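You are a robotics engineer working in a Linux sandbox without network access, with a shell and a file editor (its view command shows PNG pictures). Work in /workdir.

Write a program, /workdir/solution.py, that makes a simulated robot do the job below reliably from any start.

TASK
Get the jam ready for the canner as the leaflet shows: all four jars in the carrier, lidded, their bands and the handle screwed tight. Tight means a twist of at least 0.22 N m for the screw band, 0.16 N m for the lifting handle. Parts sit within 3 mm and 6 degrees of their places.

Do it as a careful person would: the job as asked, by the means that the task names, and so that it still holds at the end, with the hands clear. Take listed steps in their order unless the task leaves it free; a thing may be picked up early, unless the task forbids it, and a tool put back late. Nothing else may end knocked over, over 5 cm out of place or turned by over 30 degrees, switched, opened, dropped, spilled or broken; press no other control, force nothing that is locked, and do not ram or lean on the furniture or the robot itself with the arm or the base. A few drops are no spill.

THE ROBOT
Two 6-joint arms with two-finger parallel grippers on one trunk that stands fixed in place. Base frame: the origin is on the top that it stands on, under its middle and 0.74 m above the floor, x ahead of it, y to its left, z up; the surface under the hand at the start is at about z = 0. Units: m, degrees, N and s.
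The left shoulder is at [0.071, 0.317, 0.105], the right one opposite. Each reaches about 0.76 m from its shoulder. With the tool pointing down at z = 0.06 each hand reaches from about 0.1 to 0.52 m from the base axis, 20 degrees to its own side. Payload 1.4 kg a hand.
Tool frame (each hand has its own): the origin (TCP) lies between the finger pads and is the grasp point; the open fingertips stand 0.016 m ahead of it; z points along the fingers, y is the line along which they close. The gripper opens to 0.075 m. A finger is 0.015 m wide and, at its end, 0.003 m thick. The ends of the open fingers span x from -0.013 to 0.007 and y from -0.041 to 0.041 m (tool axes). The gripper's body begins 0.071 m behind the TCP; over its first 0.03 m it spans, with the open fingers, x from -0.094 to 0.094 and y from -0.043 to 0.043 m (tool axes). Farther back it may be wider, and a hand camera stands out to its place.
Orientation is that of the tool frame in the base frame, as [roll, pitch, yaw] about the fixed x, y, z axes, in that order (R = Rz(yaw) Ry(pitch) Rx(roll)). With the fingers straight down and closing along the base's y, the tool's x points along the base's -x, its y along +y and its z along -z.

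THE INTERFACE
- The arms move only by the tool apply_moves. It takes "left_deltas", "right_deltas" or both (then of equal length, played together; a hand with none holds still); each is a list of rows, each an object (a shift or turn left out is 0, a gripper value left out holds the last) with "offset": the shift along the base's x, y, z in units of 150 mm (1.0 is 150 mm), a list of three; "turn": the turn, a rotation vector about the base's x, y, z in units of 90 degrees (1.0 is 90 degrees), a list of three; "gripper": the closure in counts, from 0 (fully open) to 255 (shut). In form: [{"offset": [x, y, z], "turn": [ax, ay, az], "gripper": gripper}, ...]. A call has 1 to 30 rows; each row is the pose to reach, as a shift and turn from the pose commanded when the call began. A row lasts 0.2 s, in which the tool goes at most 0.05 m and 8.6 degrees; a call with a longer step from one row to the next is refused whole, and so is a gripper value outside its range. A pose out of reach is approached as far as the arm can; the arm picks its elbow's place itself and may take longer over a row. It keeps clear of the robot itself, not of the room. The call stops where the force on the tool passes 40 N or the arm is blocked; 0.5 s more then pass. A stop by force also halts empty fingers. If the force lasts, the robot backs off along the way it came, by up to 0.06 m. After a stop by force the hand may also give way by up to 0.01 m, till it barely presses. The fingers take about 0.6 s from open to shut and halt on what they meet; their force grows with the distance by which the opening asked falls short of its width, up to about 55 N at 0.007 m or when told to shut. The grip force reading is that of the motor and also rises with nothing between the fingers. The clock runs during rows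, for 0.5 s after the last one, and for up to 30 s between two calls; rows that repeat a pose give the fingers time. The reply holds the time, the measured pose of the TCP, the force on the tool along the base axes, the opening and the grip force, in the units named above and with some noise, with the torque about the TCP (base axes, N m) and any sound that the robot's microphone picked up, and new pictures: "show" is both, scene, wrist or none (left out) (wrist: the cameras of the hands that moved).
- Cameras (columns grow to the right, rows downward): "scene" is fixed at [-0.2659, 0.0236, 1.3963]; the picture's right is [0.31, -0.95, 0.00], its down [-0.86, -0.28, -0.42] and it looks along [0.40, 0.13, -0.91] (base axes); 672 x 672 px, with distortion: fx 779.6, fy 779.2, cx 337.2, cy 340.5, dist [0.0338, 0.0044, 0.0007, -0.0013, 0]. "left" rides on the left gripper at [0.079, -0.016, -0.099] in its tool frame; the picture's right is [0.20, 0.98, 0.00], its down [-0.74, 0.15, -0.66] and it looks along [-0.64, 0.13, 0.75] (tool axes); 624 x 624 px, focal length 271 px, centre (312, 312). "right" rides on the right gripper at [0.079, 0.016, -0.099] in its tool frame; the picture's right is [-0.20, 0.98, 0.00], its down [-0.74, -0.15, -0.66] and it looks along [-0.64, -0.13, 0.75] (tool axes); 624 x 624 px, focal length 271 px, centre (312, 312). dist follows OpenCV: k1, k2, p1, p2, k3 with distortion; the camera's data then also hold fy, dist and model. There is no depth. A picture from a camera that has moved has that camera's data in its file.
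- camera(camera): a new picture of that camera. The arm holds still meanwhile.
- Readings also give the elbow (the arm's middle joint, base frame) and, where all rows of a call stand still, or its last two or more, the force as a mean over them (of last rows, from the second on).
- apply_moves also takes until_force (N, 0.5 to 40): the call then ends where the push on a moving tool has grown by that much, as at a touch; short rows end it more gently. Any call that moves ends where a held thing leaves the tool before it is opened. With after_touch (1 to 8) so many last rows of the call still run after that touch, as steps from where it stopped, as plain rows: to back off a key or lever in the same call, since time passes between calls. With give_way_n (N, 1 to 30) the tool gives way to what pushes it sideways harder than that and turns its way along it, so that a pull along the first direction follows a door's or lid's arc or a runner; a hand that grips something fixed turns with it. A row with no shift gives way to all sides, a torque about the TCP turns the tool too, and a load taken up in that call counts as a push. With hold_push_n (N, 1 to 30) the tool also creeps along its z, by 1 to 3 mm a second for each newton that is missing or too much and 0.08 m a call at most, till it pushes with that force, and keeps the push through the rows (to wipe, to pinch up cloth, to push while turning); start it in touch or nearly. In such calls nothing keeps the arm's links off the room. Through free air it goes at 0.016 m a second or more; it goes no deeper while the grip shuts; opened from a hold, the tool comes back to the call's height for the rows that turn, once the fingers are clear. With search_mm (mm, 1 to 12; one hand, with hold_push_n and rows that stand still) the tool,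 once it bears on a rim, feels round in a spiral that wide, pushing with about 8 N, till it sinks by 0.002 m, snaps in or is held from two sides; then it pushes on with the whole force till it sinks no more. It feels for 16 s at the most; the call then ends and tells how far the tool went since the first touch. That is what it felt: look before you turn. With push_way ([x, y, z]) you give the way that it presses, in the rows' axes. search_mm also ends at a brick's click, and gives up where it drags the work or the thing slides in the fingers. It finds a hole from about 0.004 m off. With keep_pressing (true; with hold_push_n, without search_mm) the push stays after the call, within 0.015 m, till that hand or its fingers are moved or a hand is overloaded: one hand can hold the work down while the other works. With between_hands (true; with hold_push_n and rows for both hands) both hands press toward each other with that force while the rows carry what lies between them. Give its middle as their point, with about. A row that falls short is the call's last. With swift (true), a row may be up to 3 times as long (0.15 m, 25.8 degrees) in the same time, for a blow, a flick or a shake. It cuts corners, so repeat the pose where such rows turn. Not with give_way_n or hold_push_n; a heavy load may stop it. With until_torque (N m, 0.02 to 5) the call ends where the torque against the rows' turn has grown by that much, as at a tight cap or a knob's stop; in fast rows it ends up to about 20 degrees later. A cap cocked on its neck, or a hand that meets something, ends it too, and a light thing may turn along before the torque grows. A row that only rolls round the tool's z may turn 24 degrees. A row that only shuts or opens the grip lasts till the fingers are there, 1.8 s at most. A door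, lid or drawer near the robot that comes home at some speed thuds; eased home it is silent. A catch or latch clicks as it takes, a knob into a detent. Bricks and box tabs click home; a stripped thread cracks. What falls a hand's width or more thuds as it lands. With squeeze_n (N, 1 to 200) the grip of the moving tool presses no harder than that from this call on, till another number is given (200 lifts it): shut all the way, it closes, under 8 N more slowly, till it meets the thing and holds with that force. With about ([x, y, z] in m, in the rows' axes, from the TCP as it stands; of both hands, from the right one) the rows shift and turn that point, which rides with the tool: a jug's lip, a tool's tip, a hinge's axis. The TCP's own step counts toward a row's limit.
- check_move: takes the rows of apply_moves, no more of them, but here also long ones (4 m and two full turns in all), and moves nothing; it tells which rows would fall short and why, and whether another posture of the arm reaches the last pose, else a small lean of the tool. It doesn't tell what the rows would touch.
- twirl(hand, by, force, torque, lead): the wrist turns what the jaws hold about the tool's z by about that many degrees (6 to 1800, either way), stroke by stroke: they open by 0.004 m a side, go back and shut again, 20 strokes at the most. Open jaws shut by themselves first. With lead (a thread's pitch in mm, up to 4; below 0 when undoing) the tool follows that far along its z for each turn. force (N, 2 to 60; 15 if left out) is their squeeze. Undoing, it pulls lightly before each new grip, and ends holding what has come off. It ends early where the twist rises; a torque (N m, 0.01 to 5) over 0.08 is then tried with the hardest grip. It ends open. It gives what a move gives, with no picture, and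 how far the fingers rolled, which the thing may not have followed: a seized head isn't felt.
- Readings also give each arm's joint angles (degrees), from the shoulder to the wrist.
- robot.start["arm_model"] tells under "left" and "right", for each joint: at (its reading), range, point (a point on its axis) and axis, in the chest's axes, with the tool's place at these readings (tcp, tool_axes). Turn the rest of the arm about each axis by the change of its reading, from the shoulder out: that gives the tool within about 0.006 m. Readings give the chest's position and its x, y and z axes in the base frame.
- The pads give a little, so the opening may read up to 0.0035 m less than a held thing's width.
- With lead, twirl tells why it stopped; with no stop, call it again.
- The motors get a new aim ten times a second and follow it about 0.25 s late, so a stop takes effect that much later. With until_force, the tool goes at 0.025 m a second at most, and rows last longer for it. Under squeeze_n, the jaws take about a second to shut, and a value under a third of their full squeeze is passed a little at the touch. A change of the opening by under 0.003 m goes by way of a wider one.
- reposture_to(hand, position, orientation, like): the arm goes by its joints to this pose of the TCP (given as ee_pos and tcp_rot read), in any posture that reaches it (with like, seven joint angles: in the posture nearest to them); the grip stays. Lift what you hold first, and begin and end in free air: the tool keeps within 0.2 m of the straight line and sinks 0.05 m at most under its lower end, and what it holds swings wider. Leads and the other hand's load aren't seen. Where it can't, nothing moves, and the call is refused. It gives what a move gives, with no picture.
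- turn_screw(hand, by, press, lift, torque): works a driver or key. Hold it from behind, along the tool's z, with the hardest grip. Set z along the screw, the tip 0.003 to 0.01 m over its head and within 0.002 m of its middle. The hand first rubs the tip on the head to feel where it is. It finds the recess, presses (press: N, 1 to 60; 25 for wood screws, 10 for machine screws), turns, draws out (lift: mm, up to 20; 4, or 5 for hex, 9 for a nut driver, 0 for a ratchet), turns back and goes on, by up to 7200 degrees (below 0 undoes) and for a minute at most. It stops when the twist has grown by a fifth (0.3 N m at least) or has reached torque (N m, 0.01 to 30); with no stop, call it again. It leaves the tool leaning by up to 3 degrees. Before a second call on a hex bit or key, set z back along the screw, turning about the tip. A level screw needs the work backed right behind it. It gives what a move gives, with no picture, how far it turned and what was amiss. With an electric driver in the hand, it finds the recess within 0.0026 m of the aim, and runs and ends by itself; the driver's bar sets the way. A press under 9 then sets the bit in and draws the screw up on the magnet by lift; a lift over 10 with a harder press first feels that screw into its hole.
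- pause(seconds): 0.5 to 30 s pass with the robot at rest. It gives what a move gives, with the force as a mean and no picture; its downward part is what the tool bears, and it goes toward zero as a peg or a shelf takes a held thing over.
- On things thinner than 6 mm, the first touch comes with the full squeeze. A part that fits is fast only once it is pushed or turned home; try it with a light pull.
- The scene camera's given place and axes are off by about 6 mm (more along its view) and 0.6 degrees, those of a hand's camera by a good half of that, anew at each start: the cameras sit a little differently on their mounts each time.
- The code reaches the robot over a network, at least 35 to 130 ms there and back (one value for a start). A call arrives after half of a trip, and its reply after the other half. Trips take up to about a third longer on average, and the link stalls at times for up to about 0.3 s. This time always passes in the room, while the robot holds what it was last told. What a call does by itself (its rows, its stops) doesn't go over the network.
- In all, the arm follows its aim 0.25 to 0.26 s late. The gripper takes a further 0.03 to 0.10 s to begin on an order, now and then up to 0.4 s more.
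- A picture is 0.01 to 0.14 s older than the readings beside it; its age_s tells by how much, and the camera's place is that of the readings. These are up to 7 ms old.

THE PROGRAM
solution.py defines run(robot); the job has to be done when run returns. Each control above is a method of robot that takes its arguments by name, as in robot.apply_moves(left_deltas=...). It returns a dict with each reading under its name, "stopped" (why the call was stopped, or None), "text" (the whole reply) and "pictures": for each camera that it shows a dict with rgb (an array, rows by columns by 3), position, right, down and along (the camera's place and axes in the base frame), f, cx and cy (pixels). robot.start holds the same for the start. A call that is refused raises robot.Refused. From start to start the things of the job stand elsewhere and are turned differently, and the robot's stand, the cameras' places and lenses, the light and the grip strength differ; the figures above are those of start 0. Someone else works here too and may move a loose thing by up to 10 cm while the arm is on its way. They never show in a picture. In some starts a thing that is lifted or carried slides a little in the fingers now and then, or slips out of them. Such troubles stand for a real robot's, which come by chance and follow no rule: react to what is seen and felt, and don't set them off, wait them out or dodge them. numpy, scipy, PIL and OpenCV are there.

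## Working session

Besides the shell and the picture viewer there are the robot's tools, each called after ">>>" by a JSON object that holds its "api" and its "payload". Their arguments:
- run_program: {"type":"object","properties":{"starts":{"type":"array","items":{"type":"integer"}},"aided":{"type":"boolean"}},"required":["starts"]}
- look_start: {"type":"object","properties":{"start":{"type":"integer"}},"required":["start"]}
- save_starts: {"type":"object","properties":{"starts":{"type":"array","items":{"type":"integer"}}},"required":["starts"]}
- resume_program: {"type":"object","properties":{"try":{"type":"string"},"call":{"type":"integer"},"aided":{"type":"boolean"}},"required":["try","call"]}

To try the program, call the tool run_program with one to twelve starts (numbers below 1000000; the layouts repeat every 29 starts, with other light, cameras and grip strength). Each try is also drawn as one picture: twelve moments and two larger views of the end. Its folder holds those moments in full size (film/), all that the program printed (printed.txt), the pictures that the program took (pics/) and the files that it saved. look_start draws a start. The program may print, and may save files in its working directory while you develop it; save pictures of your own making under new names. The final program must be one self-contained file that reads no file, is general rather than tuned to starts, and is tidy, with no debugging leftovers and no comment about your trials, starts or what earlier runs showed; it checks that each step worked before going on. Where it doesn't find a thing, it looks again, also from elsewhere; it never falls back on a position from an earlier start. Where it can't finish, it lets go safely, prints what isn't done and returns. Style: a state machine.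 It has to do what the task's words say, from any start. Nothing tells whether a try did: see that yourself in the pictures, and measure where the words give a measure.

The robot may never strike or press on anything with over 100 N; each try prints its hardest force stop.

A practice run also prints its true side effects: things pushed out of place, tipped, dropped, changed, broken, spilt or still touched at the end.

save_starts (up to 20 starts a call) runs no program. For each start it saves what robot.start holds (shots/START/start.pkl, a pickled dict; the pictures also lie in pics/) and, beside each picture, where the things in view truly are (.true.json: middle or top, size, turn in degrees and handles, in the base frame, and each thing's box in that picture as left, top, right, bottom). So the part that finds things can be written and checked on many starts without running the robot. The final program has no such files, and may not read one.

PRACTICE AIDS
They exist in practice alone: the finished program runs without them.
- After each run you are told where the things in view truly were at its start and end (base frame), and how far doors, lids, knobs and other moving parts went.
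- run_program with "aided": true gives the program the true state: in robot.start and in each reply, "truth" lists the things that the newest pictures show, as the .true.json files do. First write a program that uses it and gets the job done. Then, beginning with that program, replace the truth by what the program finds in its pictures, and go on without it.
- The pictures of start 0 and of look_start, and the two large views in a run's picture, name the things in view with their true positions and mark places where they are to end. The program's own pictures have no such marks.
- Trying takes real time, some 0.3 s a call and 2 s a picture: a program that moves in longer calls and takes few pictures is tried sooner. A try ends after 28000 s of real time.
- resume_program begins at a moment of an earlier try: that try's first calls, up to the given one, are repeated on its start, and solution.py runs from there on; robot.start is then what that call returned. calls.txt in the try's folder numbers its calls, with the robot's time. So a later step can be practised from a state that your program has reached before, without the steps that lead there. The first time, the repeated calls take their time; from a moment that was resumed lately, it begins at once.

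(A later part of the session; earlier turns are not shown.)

```bash
cd /workdir/dev && cat s/b_arm.py s/c_view.py
```

```text
class Trouble(Exception):
    """A step didn't work."""


class Belief:
    """An extended Kalman filter over the arms' errors and the places of things."""

    def __init__(self):
        self.x, self.cov = np.zeros(0), np.zeros((0, 0))

    def add(self, values, sigmas):
        index = np.arange(len(self.x), len(self.x) + len(values))
        self.x = np.r_[self.x, values]
        self.cov = np.pad(self.cov, (0, len(values)))
        self.reset(index, values, sigmas)
        return index

    def reset(self, index, values, sigmas):
        self.x[index] = values
        self.cov[index, :] = self.cov[:, index] = 0
        self.loosen(index, sigmas)

    def loosen(self, index, sigmas):
        self.cov[index, index] += np.square(sigmas)

    def update(self, index, residual, gate=np.inf, play=0.0):
        """Fit residual(states), scaled to unit noise, unless that takes a step of over `gate` sigmas.

        With play, the states may have changed by that much since they were last fitted.
        """
        x, cov, probes = self.x, self.cov.copy(), np.vstack([np.zeros(len(self.x)), 1e-6 * np.eye(len(self.x))[index]])
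        cov[index, index] += np.square(play)
        for _ in range(4):
            r = residual(x + probes)
            jac = (r[1:] - r[0]).T / 1e-6
            cross = cov[:, index] @ jac.T
            weight = np.linalg.inv(jac @ cross[index] + np.eye(len(jac)))
            pull = weight @ (jac @ (x - self.x)[index] - r[0])
            x = self.x + cross @ pull
        if not pull @ jac @ (x - self.x)[index] <= gate ** 2:
            return False
        cov -= cross @ weight @ cross.T
        self.x, self.cov = x, (cov + cov.T) / 2
        return True


class Arm:
    """One arm: where it truly is, given its readings and their estimated errors, and how to move it."""

    def __init__(self, robot, name, belief):
        self.robot, self.name, self.belief = robot, name, belief
        self.side = 1 if name == "left" else -1
        self.base = np.array([0.06, 0.3 * self.side, 0.0])
        self.home = inverse(self.base, np.array([0.398, 0.295 * self.side, 0.12]), DOWN)
        self.other, self.q, self.slack, self.wrench = None, None, np.zeros(6), np.zeros(6)
        self.read(robot.start)
        self.aim, self.table_colour = self.q, np.float32([100, 139, 134])
        position, axes = forward(self.base, self.q)
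        picture = robot.start["pictures"][name]
        self.mount = (axes.T @ (picture["position"] - position),
                      axes.T @ np.array([picture["right"], picture["down"], picture["along"]]).T)
        # Joint offsets, a shift of the whole arm, and the camera's shift and turn on its mount.
        self.errors = belief.add(np.zeros(15), np.r_[rad([0.6, 0.6, 0.8, 2.5, 2.5, 4]), [0.003] * 6, rad([0.35] * 3)])
        # What these leave unexplained in the newest picture: a shift and a turn of the hand.
        self.jitter = belief.add(np.zeros(6), np.zeros(6))

    def read(self, reply):
        self.reading = {"position": reply[self.name + "_ee_pos"], "orientation": reply[self.name + "_tcp_rot"],
                        "like": reply[self.name + "_joint angles"]}
        axes = Rotation.from_euler("xyz", self.reading["orientation"], degrees=True).as_matrix()
        q = inverse(self.base, np.array(self.reading["position"]), axes)
        if self.q is not None:
            self.slack = np.clip(self.slack - (q - self.q) / 2, -BACKLASH, BACKLASH)
        self.q = q
        self.width = reply[self.name + "_grip_width"]
        self.force, self.moment = np.array(reply[self.name + "_ft_force"]), np.array(reply[self.name + "_moment"])
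        return reply

    def shift(self, errors):
        return errors[..., 6:9] + forward(self.base, self.home)[0] - forward(self.base, self.home + errors[..., :6])[0]

    def pose(self, q=None, x=None):
        errors = (self.belief.x if x is None else x)[..., self.errors]
        position, axes = forward(self.base, (self.q + self.slack if q is None else q) + errors[..., :6])
        return position + self.shift(errors), axes

    def joints(self, position, axes):
        errors = self.belief.x[self.errors]
        return inverse(self.base, position - self.shift(errors), axes) - errors[:6]

    def jacobian(self, q):
        position, axes = self.pose(q[..., None, :] + 1e-5 * np.vstack([np.zeros(6), np.eye(6)]))
        turns = (axes @ undo(axes[..., :1, :, :]))[..., [2, 0, 1], [1, 2, 0]]
        return undo(np.concatenate([position - position[..., :1, :], turns], -1)[..., 1:, :]) / 1e-5

    def strain(self, q, wrench):
        """How far beyond q the soft joints must aim for the tool to exert that force and torque."""
        return apply(undo(self.jacobian(q)), wrench) / STIFFNESS if wrench.any() else np.zeros(6)

    def neutral(self):
        """The aim that keeps up the wrench and urges no joint on."""
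        return self.q + self.strain(self.q, self.wrench)

    def play(self, aims, show="none", gripper=None, **options):
        """Send joint aims as rows of tool poses."""
        aims = np.clip(aims, LOW, HIGH)
        for first in range(0, len(aims), 22):
            part, (start, axes) = aims[first:first + 22], forward(self.base, self.aim)
            rows = [{"offset": ((p - start) / 0.15).tolist(), "turn": (rotvec(turn @ axes.T) / rad(90)).tolist()}
                    for p, turn in zip(*forward(self.base, part))]
            if gripper is not None:
                rows[-1]["gripper"] = gripper
            reply = self.read(self.robot.apply_moves(**{self.name + "_deltas": rows}, **options,
                                                     show=show if first + 22 >= len(aims) else "none"))
            self.aim = part[-1]
            if reply["stopped"] or "out of reach" in reply["text"]:
                for arm in (self, self.other):
                    arm.relax(reply)
                raise Trouble(f"the {self.name} arm was stopped: {reply['stopped'] or 'out of reach'}")
        return reply

    def relax(self, reply):
        """Make the pose that the arm is in its aim; a stop does away with the aims of both arms."""
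        self.read(reply)
        self.aim, self.wrench = self.q, np.zeros(6)
        self.read(self.robot.reposture_to(hand=self.name, **self.reading))

    def follow(self, path, wrench=None, hold=2, **options):
        """Go along joint angles, leading each joint by its friction and blending over to a new wrench."""
        if margin(path).min() < min(margin(self.q), 0) - 3:
            raise Trouble(f"out of the {self.name} arm's reach")
        wrench = self.wrench if wrench is None else np.asarray(wrench, float)
        lead = self.aim - self.neutral()
        way = np.clip(lead / friction_lag(self.base, self.q, lead), -1, 1)
        aims, last = [self.aim], self.q + self.slack
        for q, part in zip(path, np.arange(1, len(path) + 1) / len(path)):
            moved = abs(q - last) > rad(0.12)
            way, last = np.where(moved, np.sign(q - last), way), np.where(moved, q, last)
            aim = q + self.strain(q, self.wrench + part * (wrench - self.wrench))
            aim += way * (friction_lag(self.base, q, way) + BACKLASH)
            positions, axes = forward(self.base, np.array([aims[-1], aim]))
            count = int(max(norm(positions[1] - positions[0]) / 0.045, norm(rotvec(axes[1] @ axes[0].T)) / rad(7.8))) + 1
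            aims.extend(np.linspace(aims[-1], aim, count + 1)[1:])
        self.wrench = wrench
        return self.play(aims[1:] + aims[-1:] * hold, **options)

    def line(self, position, axes, step=0.015, rows=1, **options):
        start, turn = self.pose()
        twist = rotvec(axes @ turn.T)
        count = max(int(max(norm(position - start) / step, norm(twist) / rad(6))) + 1, rows)
        parts = np.arange(1, count + 1)[:, None] / count
        return self.follow(self.joints(start + parts * (position - start), rot(parts * twist) @ turn), **options)

    def settle(self, position, axes, within):
        """Nudge as few joints as will do till the tool is at this pose; sticking ones get a harder nudge."""
        extra = rad([0.19, 0.2, 0.1, 0.05, 0.02, 0.02])
        scale = 1 / np.r_[within, rad([1.0, 1.0, 4.0])]
        for _ in range(6):
            now, turn = self.pose()
            error = np.r_[position - now, rotvec(axes @ turn.T)] * scale
            if (abs(error) < [1, 1, 1, 1.5, 1.5, 1.5]).all():
                return
            before, jac = self.q, self.jacobian(self.q) * scale[:, None]
            scatter = ((jac * rad([0.15, 0.3, 0.35, 0.2, 0.13, 0.15])) ** 2).sum(0)
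            choices = np.array(list(product((False, True), repeat=6))[1:])
            steps = np.linalg.pinv(jac * choices[:, None]) @ error
            best = (((steps @ jac.T - error) ** 2).sum(1) + choices @ scatter).argmin()
            chosen, step = choices[best], steps[best] * choices[best]
            goal = self.neutral() + chosen * self.slack + step
            nudge = goal + np.sign(step) * (friction_lag(self.base, self.q, step) + extra)
            self.play([self.aim + part * (nudge - self.aim) for part in (0.5, 0.8, 1, 1, 1, 1)] + [goal])
            extra = extra + rad(0.2) * (abs(self.q - before) < 0.3 * abs(step))

    def open(self, width=FULL_OPENING):
        self.play([self.aim], gripper=round(255 * (1 - width / FULL_OPENING)))

    def shut(self, squeeze):
        self.play([self.neutral()] * 2, gripper=255, squeeze_n=squeeze)


# ---------------------------------------------------------------- seeing

CELL = 0.004
GRID = vector(*np.meshgrid(np.arange(-0.04, 0.8, CELL), np.arange(-0.9, 0.9, CELL), indexing="ij"), 0)
SIDES = polar(1, np.arange(48) * np.pi / 24)[:, :2]
EDGE_SPREAD = 0.35


def finger_corners(width, side):
    """The corners of one finger, in tool axes."""
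    return np.array([[x, side * (width / 2 + y), z] for x, z, thickness in
                     ((0.007, 0.016, 0.004), (-0.009, 0.016, 0.004), (0.008, -0.071, 0.025), (-0.094, -0.071, 0.012))
                     for y in (0, thickness)])


def smooth(cells, size):
    return cv2.GaussianBlur(cells, (0, 0), size / CELL)


@dataclass
class Marks:
    """Points of a thing, and for each a line in the picture on which it was seen."""
    points: np.ndarray
    normals: np.ndarray
    offsets: np.ndarray
    noise: float
    on_outline: bool


class View:
    """One picture of a hand camera, with its colours taken against that of the table."""

    def __init__(self, arm, picture):
        self.arm, self.q = arm, arm.q + arm.slack
        arm.belief.reset(arm.jitter, np.zeros(6), [0.0004] * 3 + [0.0015] * 3)
        self.focal, self.centre = picture["f"], np.array([picture["cx"], picture["cy"]]) - 0.5
        rgb = cv2.GaussianBlur(picture["rgb"].astype(np.float32), (0, 0), 0.7) + 4
        red, green, blue = rgb[::4, ::4].reshape(-1, 3).T
        teal = (green > 1.2 * red) & (blue > 1.15 * red) & (green > 60)
        if teal.mean() > 0.03:
            arm.table_colour = np.array([np.median(channel[teal]) for channel in (red, green, blue)], np.float32)
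        self.rgb = rgb / arm.table_colour * np.float32([0.72, 1, 0.98])
        self.clear = self.past_the_hand()
        red, bright, blue = np.moveaxis(np.log(rgb / arm.table_colour), -1, 0)
        red, blue = red - bright, blue - bright
        grey = (red > 0.2) & (red < 0.47) & (abs(blue) < 0.17)
        colours = {"table": (red < 0.19) & (abs(blue) < 0.1) & (bright > -0.9), "red": (red > 0.47) & (blue > -0.22),
                   "gold": (red < 0.55) & (blue < -0.15), "wood": (red > 0.5) & (blue < -0.22),
                   "grey": grey & (bright > -0.6), "white": grey & (bright > 0.1),
                   "black": (red > 0.08) & (red < 0.5) & (abs(blue) < 0.2) & (bright < -0.3)}
        self.colours = {name: np.float32(mask) * self.clear for name, mask in colours.items()}

    def past_the_hand(self):
        """The pixels that the hand doesn't hide."""
        clear = np.zeros(self.rgb.shape[:2], np.uint8)
        body = self.project(np.array([[0.008, 0.0, -0.064]]), self.arm.mount)[0, 1]
        clear[2:int(body), 2:-2] = 1
        for side in (1, -1):
            hull = cv2.convexHull(np.int32(self.project(finger_corners(self.arm.width, side), self.arm.mount)))
            cv2.fillConvexPoly(clear, hull, 0)
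            cv2.polylines(clear, [hull], True, 0, 12)
        return np.float32(clear)

    def tool(self, x):
        position, axes = self.arm.pose(self.q, x)
        return position + x[..., self.arm.jitter[:3]], rot(x[..., self.arm.jitter[3:]]) @ axes

    def camera(self, x=None):
        x = self.arm.belief.x if x is None else x
        (position, axes), errors, (offset, turn) = self.tool(x), x[..., self.arm.errors], self.arm.mount
        return position + apply(axes, offset + errors[..., 9:12]), axes @ rot(errors[..., 12:15]) @ turn

    def project(self, points, camera=None):
        origin, axes = camera or self.camera()
        local = (points - origin[..., None, :]) @ axes
        return local[..., :2] / np.maximum(local[..., 2:], 1e-3) * self.focal + self.centre

    @staticmethod
    def sample(image, pixels):
        return cv2.remap(image, np.float32(np.clip(pixels, -9, 9999)), None, cv2.INTER_LINEAR)

    def from_above(self, image, height):
        """An image laid out over GRID, as if all that it shows were at that height."""
        return self.sample(image, self.project(GRID + UP * height))

    def share(self, image, point, radius):
        """The mean of an image over a level disc."""
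        disc = point + polar(radius * np.sqrt([[0.1], [0.3], [0.5], [0.7], [0.9]]), np.arange(12) * np.pi / 6)
        return self.sample(image, self.project(disc)).mean()

    def hints(self, kind):
        """Places on the table where the picture has a patch of this kind's colour and size."""
        mask = np.uint8(self.colours[kind.colour])
        cv2.drawContours(mask, cv2.findContours(mask, cv2.RETR_EXTERNAL, cv2.CHAIN_APPROX_SIMPLE)[0], -1, 1, cv2.FILLED)
        cells = np.mean([self.from_above(np.float32(mask), height) for _, height in kind.rings], 0)
        middle = smooth(cells, 0.55 * kind.radius)
        score = middle - smooth(cells, 1.3 * kind.radius)
        peaks = (score == cv2.dilate(score, np.ones((9, 9)))) & (middle > 0.3) & (score > 0.1)
        return GRID[peaks][np.argsort(-score[peaks])]

    def trace(self, kind, foot, axes=np.eye(3), reach=0.3):
        """Follow the outline of a thing that is about there.

        Gives its marks and the share of the whole outline that was seen against its backdrop, or None.
        """
        rings = np.vstack([polar(radius, np.arange(96) * np.pi / 48, height) for radius, height in kind.rings])
        pixels = self.project(foot + rings @ axes.T)
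        outermost = (pixels @ SIDES.T).argmax(0)
        points, pixels = rings[outermost], pixels[outermost]
        size = np.ptp(pixels, axis=0).min() / 2
        if not 5 < size < 260:
            return None
        contrasts = np.broadcast_to(kind.contrast, (len(kind.rings), 3))[outermost // 96]
        shape = np.c_[SIDES, np.ones(len(SIDES))]
        for steps in (int(np.clip(reach * size, 4, 14)), 3):
            along = np.arange(-2 * steps - 4, 2 * steps + 5)
            rays = pixels[:, None] + along[:, None] * SIDES[:, None]
            values = apply(self.sample(self.rgb, rays), contrasts)
            drop = (np.roll(values, 1, 1) - np.roll(values, -1, 1)) * (self.sample(self.clear, rays) > 0.99)
            drop[:, [0, -1]] = 0
            moves = np.array(list(product(range(-steps, steps + 1), range(-steps, steps + 1),
                                          range(-steps // 2, steps // 2 + 1))))
            columns = np.int32(np.round(moves @ shape.T)) - along[0]
            move = moves[np.clip(drop, 0, 0.2)[np.arange(len(SIDES)), columns].sum(1).argmax()]
            ways = shape @ move
            pixels = pixels + move[:2] + move[2] * SIDES
        peak = np.where(abs(along - ways[:, None]) < 2.2, drop, -1).argmax(1).clip(1, len(along) - 2)
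        before, top, after = (drop[np.arange(len(SIDES)), peak + k] for k in (-1, 0, 1))
        found = (top > 0.05) & (top >= np.maximum(before, after)) & (before != 0) & (after != 0)
        gaps = along[peak] + (after - before) / np.maximum(2 * (2 * top - before - after), 1e-6) - ways
        shape = np.c_[shape, SIDES[:, 0] * SIDES[:, 1], SIDES[:, 0] ** 2 - SIDES[:, 1] ** 2]
        for limit in (1.2, 0.8):
            if found.sum() < 12:
                return None
            found &= abs(gaps - shape @ np.linalg.lstsq(shape[found], gaps[found], rcond=0.05)[0]) < limit
        pixels = pixels + gaps[:, None] * SIDES
        behind = sum(self.sample(self.colours[name], (pixels + 4 * SIDES)[None])[0] for name in kind.backdrop)
        return Marks(points[found], SIDES[found], (pixels * SIDES).sum(1)[found], 0.7, True), (found & (behind > 0.5)).mean()

    def collar(self, foot, axes):
        """The mark of the bright collar between socket and shaft, of a handle that is about there; or None."""
        middle, facing = foot + axes[:, 2] * COLLAR_HEIGHT, bearing(axes.T @ (self.camera()[0] - foot))
        shifts = np.array(list(product(np.arange(-16, 16.1, 0.5), repeat=2)))

        def steps(*sides):
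            first, second = (self.sample(self.rgb[..., 0], self.project(middle + side.reshape(-1, 3) @ axes.T) + shifts[:, None])
                             for side in sides)
            return np.tanh(4 * np.log((first + 0.01) / (second + 0.01)))

        arc, flanks = facing + rad(np.arange(-60, 61, 15)), facing + rad([[-90], [90]])
        rims = np.minimum(steps(polar(0.0063, arc, 0), polar(0.007, arc, -0.0025)).mean(1),
                          steps(polar(0.0047, arc, 0.0013), polar(0.0035, arc, 0.0035)).mean(1))
        radii, heights = np.repeat([0.007, 0.004], 6), np.r_[np.linspace(-0.014, -0.002, 6), np.linspace(0.008, 0.028, 6)]
        scores = rims + 2 * abs(steps(polar(radii - 0.0006, flanks, heights), polar(radii + 0.0006, flanks, heights))).mean(1)
        if rims[scores.argmax()] < 0.25:
            return None
        return Marks(np.tile(UP * COLLAR_HEIGHT, (2, 1)), np.eye(2), self.project(middle[None])[0] + shifts[scores.argmax()], 0.6, False)

    def misses(self, marks, foot, axes, camera, spread):
        """How far the marks of a thing at this pose lie off their lines; its outline seems wider by `spread` pixels."""
        pixels = self.project(foot[..., None, :] + marks.points @ undo(axes), camera)
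        return ((pixels * marks.normals).sum(-1) + spread * marks.on_outline - marks.offsets) / marks.noise

    def measure(self, kind, foot):
        """How far a thing is shifted and tilted from standing at that place, or None if it isn't seen."""
        traced = self.trace(kind, foot)
        if traced is None or len(traced[0].points) < 20:
            return None
        fit, camera, middle = Belief(), self.camera(), UP * kind.grip_height
        index = fit.add(np.zeros(7), np.r_[[0.005] * 3, rad([5, 5, 0]), EDGE_SPREAD])
        fit.update(index, lambda x: self.misses(traced[0], foot + middle + x[:, :3] - rot(x[:, 3:6]) @ middle,
                                                rot(x[:, 3:6]), camera, x[:, 6:]))
        return fit.x[:3], norm(fit.x[3:5])

    def askew(self, kind, foot):
        """The shift of a lid or band that is seen to sit crooked on its jar; else None."""
        shift, tilt = kind in RIMS and self.measure(RIMS[kind], foot) or (np.zeros(3), 0)
        return shift if norm(shift.clip([-1, -1, 0])) > 0.003 or tilt > rad(7) else None

    def shows(self, kind, foot):
        """Whether the colour of this kind is where a thing standing there would have it."""
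        return self.share(self.colours[kind.colour], foot + UP * kind.grip_height, kind.radius) > kind.cover

    def spots(self):
        """The middles of small dark spots."""
        grey = self.rgb.mean(2)
        dark = 1 - grey / cv2.morphologyEx(grey, cv2.MORPH_CLOSE, cv2.getStructuringElement(cv2.MORPH_ELLIPSE, (23, 23)))
        _, labels, stats, _ = cv2.connectedComponentsWithStats(np.uint8((dark > 0.3) * self.clear))
        middles = []
        for label, (x, y, width, height, area) in enumerate(stats):
            if 4 < area < 300 and area > 0.55 * width * height and max(width, height) < 2.5 * min(width, height):
                box = np.s_[y - 2:y + height + 2, x - 2:x + width + 2]
                spot = np.uint8(labels[box] == label)
                weights = np.clip(dark[box] / (dark[box] * spot).max() - 0.2, 0, 0.6) * cv2.dilate(spot, np.ones((3, 3)))
                sums = cv2.moments(weights)
                middles.append((sums["m10"] / sums["m00"] + x - 2, sums["m01"] / sums["m00"] + y - 2))
        return np.array(middles).reshape(-1, 2)
```

```bash
cd /workdir/dev && cat s/d_world.py
```

```text
# ---------------------------------------------------------------- what stands where

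CREEP = np.array([0.002, 0.002, rad(1.5)])    # how far the carrier may shift and turn under the work
ARM_PLAY = np.r_[rad([0.05, 0.1, 0.1, 0.2, 0.2, 0.2]), [0.0015] * 3, np.zeros(6)]


@dataclass(eq=False)
class Thing:
    """A loose part that stands at this level."""
    kind: Kind
    index: np.ndarray
    level: float = 0.0
    clearest: float = 0.0
    seen_in: View = None


class World:
    """The map of the table, kept up to date from the pictures."""

    def __init__(self, robot):
        self.belief = Belief()
        self.arms = [Arm(robot, name, self.belief) for name in ("left", "right")]
        self.arms[0].other, self.arms[1].other = self.arms[::-1]
        self.carrier = self.belief.add(np.zeros(3), [1.0, 1.0, 1.0])   # x, y and turn
        self.grip = self.belief.add(np.zeros(6), np.zeros(6))          # the held part's place and turn in the hand
        self.spread = self.belief.add([0.0], [0.0])
        self.carrier_seen_in = self.held = self.leaflet = None
        self.attuned = set()    # the arms that have seen the carrier's dots
        self.loose, self.seated = [], {kind: set() for kind in PARTS}
        self.bare, self.paper = np.zeros(GRID.shape[:2], bool), np.zeros(GRID.shape[:2], bool)

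    def foot(self, thing):
        return at(self.belief.x[thing.index], thing.level)

    def centre(self):
        return at(self.belief.x[self.carrier], 0)

    def seat(self, kind, number):
        """The point on the table under a part's place on the carrier."""
        turn = self.belief.x[self.carrier[2]] + (2 * number + 1) * np.pi / 4
        return self.centre() + polar(0 if kind is HANDLE else POCKET_CIRCLE, turn)

    def lane(self, heading):
        """The nearest heading from which the carrier's dots are seen between the jars."""
        return heading + wrap(4 * (self.belief.x[self.carrier[2]] - heading)) / 4

    def empty_seats(self, kind):
        return [number for number in range(1 if kind is HANDLE else 4) if number not in self.seated[kind]]

    def missing(self):
        """How many parts are neither seated nor known on the table."""
        return sum(max(len(self.empty_seats(kind)) - len(self.parts(kind)), 0) for kind in PARTS)

    def parts(self, kind):
        return [thing for thing in self.loose if thing.kind is kind]

    def forget(self, thing):
        self.loose = [other for other in self.loose if other is not thing]

    def fit(self, view, marks, index, pose, play=None):
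        """Take in the marks of a thing whose pose(states) rests on the states at index.

        With play they are beyond doubt: if they don't fit, the thing has crept by that much or the arm is a little off.
        """
        def residual(x):
            return view.misses(marks, *pose(x), view.camera(x), x[:, self.spread])

        self.belief.reset(self.spread, 0.0, EDGE_SPREAD)
        index = np.r_[view.arm.errors, view.arm.jitter, self.spread, index]
        return (self.belief.update(index, residual, gate=5) or play is not None
                and self.belief.update(index, residual, gate=4, play=np.r_[ARM_PLAY, np.zeros(6), EDGE_SPREAD, play]))

    def dots_seen(self, view):
        return self.carrier_seen_in is view and view.arm in self.attuned

    def fit_standing(self, view, marks, index, play=None):
        return self.fit(view, marks, index, lambda x: (at(x[:, index], 0), np.eye(3)), play)

    def find_carrier(self, view):
        """By its dots if this arm has found them there before; else by its outline first."""
        spots = view.spots()
        if view.arm in self.attuned and self.fit_dots(view, self.match_dots(view, spots, np.zeros(1), 14)[0], 3):
            return
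        known = [self.centre()] if self.carrier_seen_in else []
        traces = [(*traced, foot) for foot in known + list(view.hints(CARRIER)) if (traced := view.trace(CARRIER, foot))]
        if not traces:
            return
        marks, share, foot = max(traces, key=lambda trace: trace[1])
        if not (known and share > 0.25 and self.fit_standing(view, marks, self.carrier[:2], CREEP[:2] if share > 0.5 else None)):
            if share < 0.5:
                return
            self.belief.loosen(view.arm.errors, 3 * ARM_PLAY)
            self.belief.reset(self.carrier, np.r_[foot[:2], self.belief.x[self.carrier[2]]], [0.05, 0.05, 1.0])
            self.fit_standing(view, marks, self.carrier[:2])
            self.attuned.clear()
        self.carrier_seen_in = view
        marks, change = self.match_dots(view, spots, rad(np.arange(-45, 45, 0.5)), 3)
        if len(marks.points) >= 2 * 5:
            if not self.attuned:
                self.belief.reset(self.carrier[2:], self.belief.x[self.carrier[2]] + change, rad(30))
            self.fit_dots(view, marks, 5)

    def match_dots(self, view, spots, changes, reach):
        """Lay the pattern over the spots, turned by one of the changes and shifted by up to `reach` pixels."""
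        pattern = self.centre() + DOTS @ undo(about(2, self.belief.x[self.carrier[2]] + changes))
        ways = np.vstack([spots, [-99, -99]]) - view.project(pattern)[:, :, None]
        trials = np.vstack([np.argwhere(norm(ways, axis=-1) < reach), [0, 0, -1]])
        gaps = norm(ways[trials[:, 0]] - ways[tuple(trials.T)][:, None, None], axis=-1)[..., :-1]
        best = (np.clip(1 - gaps.min(-1, initial=9) / 4, 0, 1).sum(1) - norm(ways[tuple(trials.T)], axis=1) / 30).argmax()
        dots, matches = np.nonzero(gaps[best] < 3)
        return (Marks(np.repeat(DOTS[dots], 2, 0), np.tile(np.eye(2), (len(dots), 1)), spots[matches].ravel(), 0.3, False),
                changes[trials[best, 0]])

    def fit_dots(self, view, marks, fewest):
        def pose(x):
            return at(x[:, self.carrier], 0), about(2, x[:, self.carrier[2]])

        count = len(marks.points) // 2
        if count < fewest or not self.fit(view, marks, self.carrier, pose, CREEP if count >= 5 else None):
            return False
        self.attuned.add(view.arm)
        self.carrier_seen_in = view
        return True

    def find_parts(self, view, kind):
        known, taken = self.parts(kind), []
        places = [foot for foot in [*map(self.foot, known), *view.hints(kind)]
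                  if norm(foot - view.camera()[0]) < 0.5 and span(foot - self.centre()) > CARRIER.radius
                  and min(span(foot), *(span(foot - arm.base) for arm in self.arms)) > 0.07]
        traces = [(*traced, foot) for foot in places if (traced := view.trace(kind, foot))]
        for marks, share, foot in sorted(traces, key=lambda trace: -trace[1]):
            if share < 0.42 or any(span(foot - other) < 0.055 for other in taken):
                continue
            taken.append(foot)
            marks.noise += 12 * (1 - share) ** 2
            thing = next((thing for thing in known if span(self.foot(thing) - foot) < 0.055), None)
            if thing is None or not self.fit_standing(view, marks, thing.index):
                index = self.belief.add(foot[:2], [0.03, 0.03]) if share > (0.7 if thing else 0.55) else None
                if index is None or not self.fit_standing(view, marks, index, np.zeros(2) if thing else None):
                    continue
                if thing is None:
                    thing = Thing(kind, index)
                    self.loose.append(thing)
                thing.index = index
            if kind is HANDLE and (collar := view.collar(self.foot(thing), np.eye(3))):
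                self.fit_standing(view, collar, thing.index)
            thing.clearest, thing.seen_in = max(thing.clearest, share), view

    def map_table(self, view):
        """Note the parts in view, drop those whose place is seen empty, and note where the table is bare."""
        for kind in PARTS:
            self.find_parts(view, kind)
        origin, table = view.camera()[0], view.colours["table"]
        self.loose = [thing for thing in self.loose if thing.seen_in is view or norm(self.foot(thing) - origin) > 0.45
                      or view.share(table, self.foot(thing) + UP * thing.kind.grip_height, 0.7 * thing.kind.radius) < 0.8]
        near = norm(GRID - origin, axis=-1) < 0.55
        self.bare |= near & (view.from_above(table, 0) > 0.9)
        self.paper |= near & (view.from_above(view.colours["grey"], 0) > 0.9)

    def find_leaflet(self):
        """Fit the leaflet's lower edge: paper behind it, bare table before it and at both ends."""
        signs = np.float32(self.paper & ~self.bare) - self.bare
        offsets = CELL * vector(*np.meshgrid(np.arange(-30, 31), np.arange(-66, 67), indexing="ij"), 0)
        best = 0.3
        for turn in rad(np.arange(-25, 26, 2.5)):
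            depth, along, _ = np.moveaxis(offsets @ about(2, turn), -1, 0)
            strip = (abs(depth) < 0.025) & (abs(along) < LEAFLET_WIDTH / 2 + 0.04)
            pattern = np.float32(strip * np.where((depth > 0) & (abs(along) < LEAFLET_WIDTH / 2), 1, -1))
            score = cv2.filter2D(signs, -1, pattern, borderType=cv2.BORDER_CONSTANT) / strip.sum() * (GRID[..., 0] > 0.35)
            if score.max() > best:
                best, self.leaflet = score.max(), (GRID.reshape(-1, 3)[score.argmax()], turn)

    def take(self, arm, thing):
        """The arm's jaws have closed on this part."""
        position, axes = arm.pose()
        point = axes.T @ (self.foot(thing) + UP * thing.kind.grip_height - position) * [1, 0, 1]
        self.hold(thing.kind, point, heading_and_lean(axes)[1])
        self.forget(thing)

    def hold(self, kind, point, lean):
        """A part is upright between jaws of that lean, with its gripped middle at this point in tool axes."""
        self.belief.reset(self.grip, np.r_[point, 0, lean, 0], np.r_[0.002, 0.0003, 0.002, rad([0.6, 0.6, 0])])
        self.held = kind

    def in_hand(self, x=None):
        """The held part's foot and axes in the tool's frame."""
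        grip = (self.belief.x if x is None else x)[..., self.grip]
        axes = about(0, grip[..., 3]) @ DOWN @ about(1, grip[..., 4])
        return grip[..., :3] - axes[..., 2] * self.held.grip_height, axes

    def carried(self, position, axes, x=None):
        foot, turn = self.in_hand(x)
        return position + apply(axes, foot), axes @ turn

    def find_held(self, view):
        """See how the held part sits in the hand; if not as thought, it has slid."""
        def pose(x):
            return self.carried(*view.tool(x), x)

        for slide, reach in ((0.0004, 0.1), (0.005, 0.35)):
            self.belief.loosen(self.grip, [0.0002 + slide / 2, 0, slide, 0, 0.004 + 6 * slide, 0])
            traced = view.trace(self.held, *pose(self.belief.x), reach)
            found = bool(traced) and len(traced[0].points) >= 12 and self.fit(view, traced[0], self.grip, pose)
            if self.held is HANDLE:
                collar = view.collar(*pose(self.belief.x))
                found = bool(collar) and self.fit(view, collar, self.grip, pose)
            if found:
                return True
        return False

    def posts(self, but=None):
        """What stands about, save at one place, as upright cylinders: x, y, radius and height."""
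        posts = [(*self.foot(thing)[:2], thing.kind.radius, thing.kind.height) for thing in self.loose]
        posts += [(*self.seat(kind, number)[:2], kind.radius, kind.home + kind.height)
                  for kind in PARTS for number in self.seated[kind]]
        posts = [post for post in posts if but is None or span(np.array(post[:2]) - but[:2]) > 0.01]
        return np.array(posts + [(0, 0, 0.065, 1), (*self.centre()[:2], CARRIER.radius, POCKET_TOP)])
```

```bash
cd /workdir/dev && cat s/e_plan.py
```

```text
# ---------------------------------------------------------------- planning

LEANS, ROLLS = rad([-34, -24, -12, 0, 8, 15, 22, 29, 35]), rad(np.arange(-130, 131, 10))
LIFT = 0.015        # how far a part is raised before it is carried off
RELAY_COST = 1.0    # the bother of setting a part down on the way
PUSH_BELOW = 0.038  # how far under the grip a side push must act for a jar not to tip
STEP = rad(10)      # between the headings of a stroke


@dataclass
class Errand:
    """One part's way from the table to its seat, or to a spot where it can be fetched better."""
    arm: Arm
    thing: Thing
    lean: float
    pick_heading: float
    place_heading: float
    seat: int = None
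    spot: np.ndarray = None
    stroke: tuple = None    # the headings between which the hand can turn the part, clockwise, ...
    firm_stroke: tuple = None   # ... and those between which it can also push it ...
    side: float = 0.0       # ... with this force along the line of closing
    cost: float = 0.0
    attempts: int = 0
    misses: int = 0         # how often the part didn't go in
    turned: float = 0.0     # how far the part has been screwed on
    caught: bool = False    # whether a pull has shown that its thread holds
    let_go: bool = False
    idle_twists: dict = field(default_factory=dict)

    def run_left(self):
        """How far the part is still to be turned before the first firm stroke."""
        return self.thing.kind.thread.free_run - np.ptp(self.firm_stroke) - self.turned

    def hover(self):
        """How far over its target the part is brought before the last look."""
        return 0.012 + (0 if self.seat is None else self.thing.kind.entry - self.thing.kind.rest)


def grip_pose(kind, foot, heading, lean):
    axes = attitude(heading, lean)
    return foot + UP * kind.grip_height - axes[..., 2] * kind.pad, axes


def opening(kind):
    """How far the jaws stand open round a part."""
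    return 2 * kind.radius + 0.018


def clear_of(kind):
    """The rise from gripping a part till the fingertips are just over it."""
    return kind.height - kind.grip_height + 0.016 - kind.pad + 0.01


def seat_wrench(arm, kind, q, press, side):
    """The force and torque at the TCP that push a seated part sideways and press it down as far as the shoulder bears."""
    axes = arm.pose(q)[1]
    push, unit = (np.concatenate([force, np.cross(axes[..., 2] * kind.pad - UP * PUSH_BELOW, force)], -1)
                  for force in np.broadcast_arrays(side * axes[..., 1], -UP))
    most = (MOST_STRAIN[1] - arm.strain(q, push)[..., 1]) / abs(arm.strain(q, unit)[..., 1])
    return push + np.minimum(press, most)[..., None] * unit


def reach_cost(arm, point):
    """An arm that is stretched out is less exact and less strong."""
    return (max(span(point - arm.base) - 0.36, 0) / 0.08) ** 2


def stance_of(arm, position, axes):
    """A pose as its radius and bearing from the arm's base, its height, its roll from that bearing and its lean."""
    heading, lean = heading_and_lean(axes)
    offset = position - arm.base
    return np.array([span(offset), bearing(offset), position[2], wrap(heading - bearing(offset)), lean])


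def pose_of(arm, stance):
    radius, angle, height, roll, lean = np.moveaxis(np.asarray(stance), -1, 0)
    return arm.base + polar(radius, angle, height), attitude(angle + roll, lean)


def hand_balls(arm, width, load=None):
    """The hand, and the part that it holds as (kind, foot, axes), as balls in tool axes: x, y, z and radius."""
    balls = [(0.08, -0.018 * arm.side, -0.096, 0.018), (0.045, -0.008 * arm.side, -0.106, 0.012), (-0.044, 0, -0.14, 0.035)]
    balls += [(x, y, -0.086, 0.016) for x in (-0.08, -0.056, -0.032, -0.008) for y in (-0.03, 0, 0.03)]
    for side, part in product((1, -1), np.linspace(0, 1, 6)):
        corners = finger_corners(width, side)
        back, back_outside, front, front_outside = corners[:4] + part * (corners[4:] - corners[:4])
        balls += [(*point, 0) for point in (back, back_outside, front, front_outside, (back_outside + front) / 2)]
    if load:
        kind, foot, axes = load
        points = np.vstack([polar(radius, np.arange(10) * np.pi / 5, height) for radius, height in kind.rings])
        balls += [(*point, 0) for point in foot + points @ axes.T]
        balls += [(*(foot + axes[:, 2] * height), 0.007) for height in np.linspace(0.007, kind.height - 0.007, 5)]
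    return np.array(balls)


def own_room(arm, q, balls):
    """The hand's distance from where the robot would stop it before its own arm and that arm's foot."""
    (shoulder, elbow, _, _, position), axes = chain(arm.base, q)
    hand = position[..., None, :] + balls[:, :3] @ undo(axes)
    gaps = [norm(hand - (shoulder + part * (elbow - shoulder))[..., None, :], axis=-1) - radius
            for part, radius in ((0, 0.053), (0.25, 0.04), (0.5, 0.04), (0.75, 0.04))]
    return (np.min([*gaps, (abs(hand - arm.base) - [0.041, 0.107, 0.075]).max(-1)], 0) - balls[:, 3]).min(-1)


def raised(arm, stance, height, spare=4.0):
    """The stance moved straight up to that height, or as far as the arm reaches."""
    stances = np.tile(stance, (21, 1))
    stances[:, 2] = np.linspace(stance[2], max(height, stance[2]), 21)
    return stances[np.cumprod(margin(arm.joints(*pose_of(arm, stances[1:]))) > spare).sum()]


def leg(arm, start, goal, by_joints=False):
    """Joint angles on the way from one stance to another, the last twice so that the corner isn't cut."""
    out, round_, up, roll, lean = goal - start
    count = max(norm([out, round_ * max(start[0], goal[0]), up]) / 0.024, norm([round_ + roll, lean]) / rad(6), abs(round_) / rad(5))
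    parts = np.r_[np.linspace(0, 1, int(count) + 2)[1:], 1][:, None] if count > 0.05 else np.zeros((0, 1))
    if by_joints:
        first, last = arm.joints(*pose_of(arm, [start, goal]))
        return first + parts * (last - first)
    return arm.joints(*pose_of(arm, start + parts * (goal - start)))


class Planner:
    """Finds grips, routes and errands that the arms can reach and that keep clear of everything."""

    def __init__(self, world):
        self.world, self.liked_roll, self.setbacks = world, 0.0, Counter()

    def room(self, arm, position, axes, balls, but=None, spare=3.0):
        """For each pose, the least distance of the hand and arm from all else; negative if it can't be reached."""
        q = arm.joints(position, axes)
        shoulder, elbow, forearm, wrist, _ = chain(arm.base, q)[0]
        links = [a + part * (b - a) for a, b in ((shoulder, elbow), (elbow, forearm), (forearm, wrist))
                 for part in (0.25, 0.5, 0.75, 1)]
        hand = position[..., None, :] + balls[:, :3] @ undo(axes)
        points, radii = np.concatenate([hand, np.stack(links, -2)], -2), np.r_[balls[:, 3], [0.035] * len(links)]
        gaps = np.full(points.shape[:-1], 1.0)
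        for x, y, radius, height in [*self.world.posts(but), (*arm.other.base[:2], 0.07, 1)]:
            aside = np.sqrt((points[..., 0] - x) ** 2 + (points[..., 1] - y) ** 2) - radius
            gaps = np.minimum(gaps, np.maximum(aside, points[..., 2] - height))
        if self.world.leaflet:
            edge, turn = self.world.leaflet
            depth, along, height = np.moveaxis((points - edge) @ about(2, turn), -1, 0)
            before = height * np.sin(LEAFLET_LEAN) - depth * np.cos(LEAFLET_LEAN)
            gaps = np.minimum(gaps, np.max([before, abs(along) - LEAFLET_WIDTH / 2, height - LEAFLET_HEIGHT], 0) - 0.008)
        return np.where(margin(q) > spare, np.minimum((gaps - radii).min(-1), own_room(arm, q, balls)), -1.0)

    def route(self, arm, start, goal, load=None, but=None):
        """Joint angles from one stance to another: up, across and down, and with a load no higher than need be; or None.

        Where the wrist can't keep a level line of closing all the way, an empty hand goes across by its joints.
        """
        balls = hand_balls(arm, 2 * load[0].radius if load else arm.width, load)
        margins = margin(arm.joints(*pose_of(arm, [start, goal])))
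        if margins[1] < 0:
            return None
        spare = min(margins.min() - 1.5, 3)
        needed = np.clip(self.room(arm, *pose_of(arm, [start, goal]), balls, but, spare).min() - 0.002, -0.05, 0.006)
        lowest = max(start[2], goal[2], 0.045 + norm(load[1]) if load else 0.165)
        best, cheapest = None, np.inf
        for by_joints, height in product([False] if load else [False, True], lowest + np.array([0, 0.015, 0.03, 0.05, 0.075, 0.1])):
            ends = [raised(arm, stance, height) for stance in (start, goal)]
            for radius in (None, 0.2, 0.28, 0.36):
                bends = [[radius, angle, height, 0 if by_joints else roll, lean if load else max(lean, rad(22))]
                         for _, angle, _, roll, lean in ends if radius]
                stops = np.array([ends[0], *bends, ends[1]])
                across = [leg(arm, a, b, by_joints) for a, b in zip(stops, stops[1:])]
                path = np.vstack([leg(arm, start, ends[0]), *across, leg(arm, ends[1], goal), arm.joints(*pose_of(arm, goal))])
                positions, axes = arm.pose(path)
                steps = norm(np.diff(positions, axis=0, prepend=[pose_of(arm, start)[0]]), axis=1)
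                if steps.sum() + by_joints < cheapest:
                    gaps = self.room(arm, positions, axes, balls, but, spare)
                    cost = (steps * (1 + (np.clip(0.025 - gaps, 0, None) / 0.005) ** 2)).sum() + by_joints
                    sinks = arm.pose(np.vstack(across))[0][:, 2].min(initial=1) < stops[:, 2].min() - 0.015
                    if gaps.min() > needed and not sinks and cost < cheapest:
                        best, cheapest = path, cost
        return best

    def lookout(self, arm, point, roll, lean=None, height=0.21):
        """The free stance, higher than all the parts, from which the hand's camera has a point of the table best in view."""
        lean = np.interp(span(point - arm.base), [0.2, 0.5], rad([9, 25])) if lean is None else lean
        stances = np.array(list(product(np.linspace(0.17, 0.35, 7), rad(np.arange(-80, 81, 5)),
                                        np.linspace(0.165, height, 4), [roll], [lean])))
        position, axes = pose_of(arm, stances)
        way, sight = point - position - axes @ arm.mount[0], axes @ arm.mount[1] @ [0, -0.37, 0.93]
        costs = norm(way / norm(way, axis=1, keepdims=True) - sight, axis=1) - 4 * stances[:, 2]
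        return stances[(costs + 9 * (self.room(arm, position, axes, hand_balls(arm, arm.width)) < 0.025)).argmin()]

    def grips(self, arm, kind, foot):
        """For each lean, how awkward it is to grip a part standing there, and the best heading to do it from."""
        headings = bearing(foot - arm.base) + ROLLS
        position, axes = grip_pose(kind, foot + UP * np.array([0, clear_of(kind)])[:, None, None, None], headings, LEANS[:, None])
        spare = margin(arm.joints(position, axes)).min(0)
        least = self.room(arm, position, axes, hand_balls(arm, opening(kind)), foot).min(0) if spare.max() > 3 else spare * 0
        costs = (4 * np.clip(1 - least / 0.02, 0, 1) ** 2 + 3 * np.clip(1 - spare / 16, 0, 1)
                 + 0.4 * (ROLLS - self.liked_roll) ** 2 + 5 * (LEANS[:, None] - rad(15)) ** 2)
        costs[(least < 0.004) | (spare < 4.3)] = np.inf
        return costs.min(1), headings[costs.argmin(1)]

    def can_grip(self, errand):
        """Whether the hand still has room to go down on the errand's part."""
        arm, kind, foot = errand.arm, errand.thing.kind, self.world.foot(errand.thing)
        poses = grip_pose(kind, foot + UP * np.array([[0], [clear_of(kind)]]), errand.pick_heading, errand.lean)
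        return self.room(arm, *poses, hand_balls(arm, opening(kind)), foot, spare=2).min() > 0.002

    def strokes(self, arm, kind, foot, lean):
        """How the hand can screw a part on, as fields of an errand, or None."""
        headings = bearing(foot - arm.base) + np.arange(9, -10, -1) * STEP
        position, axes = grip_pose(kind, foot, headings, lean)
        q, balls = arm.joints(position, axes), hand_balls(arm, opening(kind))
        free = (self.room(arm, position, axes, balls, foot) > 0.008) & (margin(q) > 6)

        def longest_run(press, side, most):
            strain = arm.strain(q, seat_wrench(arm, kind, q, press, side))
            loads = abs(strain / MOST_STRAIN)
            able = free & (own_room(arm, q + strain, balls) > 0.008) & (margin(q + strain) > 2) & (loads.max(1) < 1.01)
            runs = [np.arange(first, min(first + most + 1, first + np.cumprod(able[first:]).sum())) for first in range(len(q))]
            run = max(runs, key=lambda run: len(run) - (loads[run] ** 2).sum() / 100)
            return len(run) - (loads[run] ** 2).sum() / 100, tuple(headings[run[[0, -1]]]) if len(run) > 5 else None, side

        stroke = longest_run(kind.thread.press, 0, 18)[1]
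        _, firm_stroke, side = max((longest_run(kind.thread.firm_press, way * kind.thread.side, 9) for way in (1, -1)),
                                   key=lambda run: run[0])
        return stroke and firm_stroke and {"stroke": stroke, "firm_stroke": firm_stroke, "side": side}

    def seatings(self, arm, kind):
        """The ways for an arm to put a part on the carrier: cost, number of the lean and the errand's second half."""
        ways, feet = [], {number: self.world.seat(kind, number) + UP * kind.rest for number in self.world.empty_seats(kind)}
        for number, foot in feet.items():
            far_first = 15 * max(span(other - arm.base) - span(foot - arm.base) for other in feet.values()) * (kind is JAR)
            for lean, (cost, heading) in enumerate(zip(*self.grips(arm, kind, foot))):
                ending = {"place_heading": heading, "seat": number}
                if not np.isfinite(cost) or kind.thread and not (strokes := self.strokes(arm, kind, foot, LEANS[lean])):
                    continue
                if kind.thread:
                    cost += 3 / np.ptp(strokes["stroke"]) + 1 / np.ptp(strokes["firm_stroke"])
                    ending.update(strokes)
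                if kind is HANDLE:
                    ending["place_heading"] = np.clip(self.world.lane(np.mean(strokes["stroke"])), *strokes["stroke"][::-1])
                ways.append((cost + far_first + reach_cost(arm, foot), lean, ending))
        return ways

    def settings(self, arm, kind, spot):
        """The same for putting it down on the table."""
        return [(cost, lean, {"place_heading": heading, "spot": spot})
                for lean, (cost, heading) in enumerate(zip(*self.grips(arm, kind, spot))) if np.isfinite(cost)]

    def easiest(self, things, endings):
        """The easiest errand for one of these parts that has a route, of the endings listed by arm; or None."""
        errands = []
        for thing, (arm, ways) in product(things, endings.items()):
            source = self.world.foot(thing)
            costs, headings = self.grips(arm, thing.kind, source)
            for cost, lean, ending in ways:
                errand = Errand(arm, thing, LEANS[lean], headings[lean], **ending)
                errand.cost = (cost + costs[lean] + reach_cost(arm, source) / 4 + 2 * span(source - self.target(errand))
                               - 3 * thing.clearest + self.setbacks[thing.kind, arm, errand.lean])
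                errands += [errand] if np.isfinite(errand.cost) else []
        for errand in sorted(errands, key=lambda errand: errand.cost)[:24]:
            arm, kind, source = errand.arm, errand.thing.kind, self.world.foot(errand.thing)
            position, axes = grip_pose(kind, source, errand.pick_heading, errand.lean)
            over = grip_pose(kind, self.target(errand) + UP * errand.hover(), errand.place_heading, errand.lean)
            if self.route(arm, stance_of(arm, position + UP * LIFT, axes), stance_of(arm, *over),
                          (kind, axes.T @ (source - position), axes.T), source) is not None:
                return errand
        return None

    def target(self, errand):
        kind = errand.thing.kind
        return errand.spot if errand.seat is None else self.world.seat(kind, errand.seat) + UP * kind.rest

    def free_spots(self, arms):
        """A few spots of bare table with room around them, the handiest for these arms first."""
        bare = cv2.distanceTransform(np.uint8(self.world.bare), cv2.DIST_L2, 3)[::4, ::4] * CELL
        spots, chosen = GRID[::4, ::4], []
        gaps = np.min([bare] + [span(spots - [x, y, 0]) - radius for x, y, radius, _ in self.world.posts()], 0)
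        costs = np.max([abs(span(spots - arm.base) - 0.29) for arm in arms], 0) + 2 * np.clip(0.08 - gaps, 0, None)
        usable = (gaps > 0.045) & (spots[..., 0] > 0.1)
        for spot in spots[usable][np.argsort(costs[usable])][:300]:
            if len(chosen) < 5 and all(span(spot - other) > 0.05 for other in chosen):
                chosen.append(spot)
        return chosen

    def errand(self, kind):
        """Take a part of this kind to the carrier or, if that is easier, first to a handier spot; or None."""
        things, arms = self.world.parts(kind), self.world.arms
        seatings = {arm: self.seatings(arm, kind) for arm in arms}
        errands = [self.easiest(things, seatings)]
        for group in (arms, arms[:1], arms[1:]):
            for spot in self.free_spots(group):
                picks = {arm: self.grips(arm, kind, spot)[0] + reach_cost(arm, spot) / 4 + 2 * span(spot - self.world.centre())
                         for arm in arms}
                onward = min((cost + picks[arm][lean] for arm in arms for cost, lean, _ in seatings[arm]), default=np.inf)
                if np.isfinite(onward) and (relay := self.easiest(things, {arm: self.settings(arm, kind, spot) for arm in group})):
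                    relay.cost += onward + RELAY_COST
                    errands.append(relay)
        return min(filter(None, errands), key=lambda errand: errand.cost, default=None)

    def redirect(self, errand, to_seat):
        """The errand with a new ending for the part in the hand: on a seat again, or else on the table."""
        arm, kind = errand.arm, errand.thing.kind
        ways = self.seatings(arm, kind) if to_seat else []
        if not any(LEANS[lean] == errand.lean for _, lean, _ in ways):
            spots = self.free_spots([arm]) + ([] if errand.thing.level else [self.world.foot(errand.thing)])
            ways = [way for spot in spots for way in self.settings(arm, kind, spot)]
        endings = [ending for _, lean, ending in sorted(ways, key=lambda way: way[0]) if LEANS[lean] == errand.lean]
        if not endings:
            return errand
        ending = endings[0 if "seat" in endings[0] else errand.attempts % len(endings)]
        return replace(errand, **{"seat": None, "spot": None, "stroke": None, "firm_stroke": None, **ending})
```

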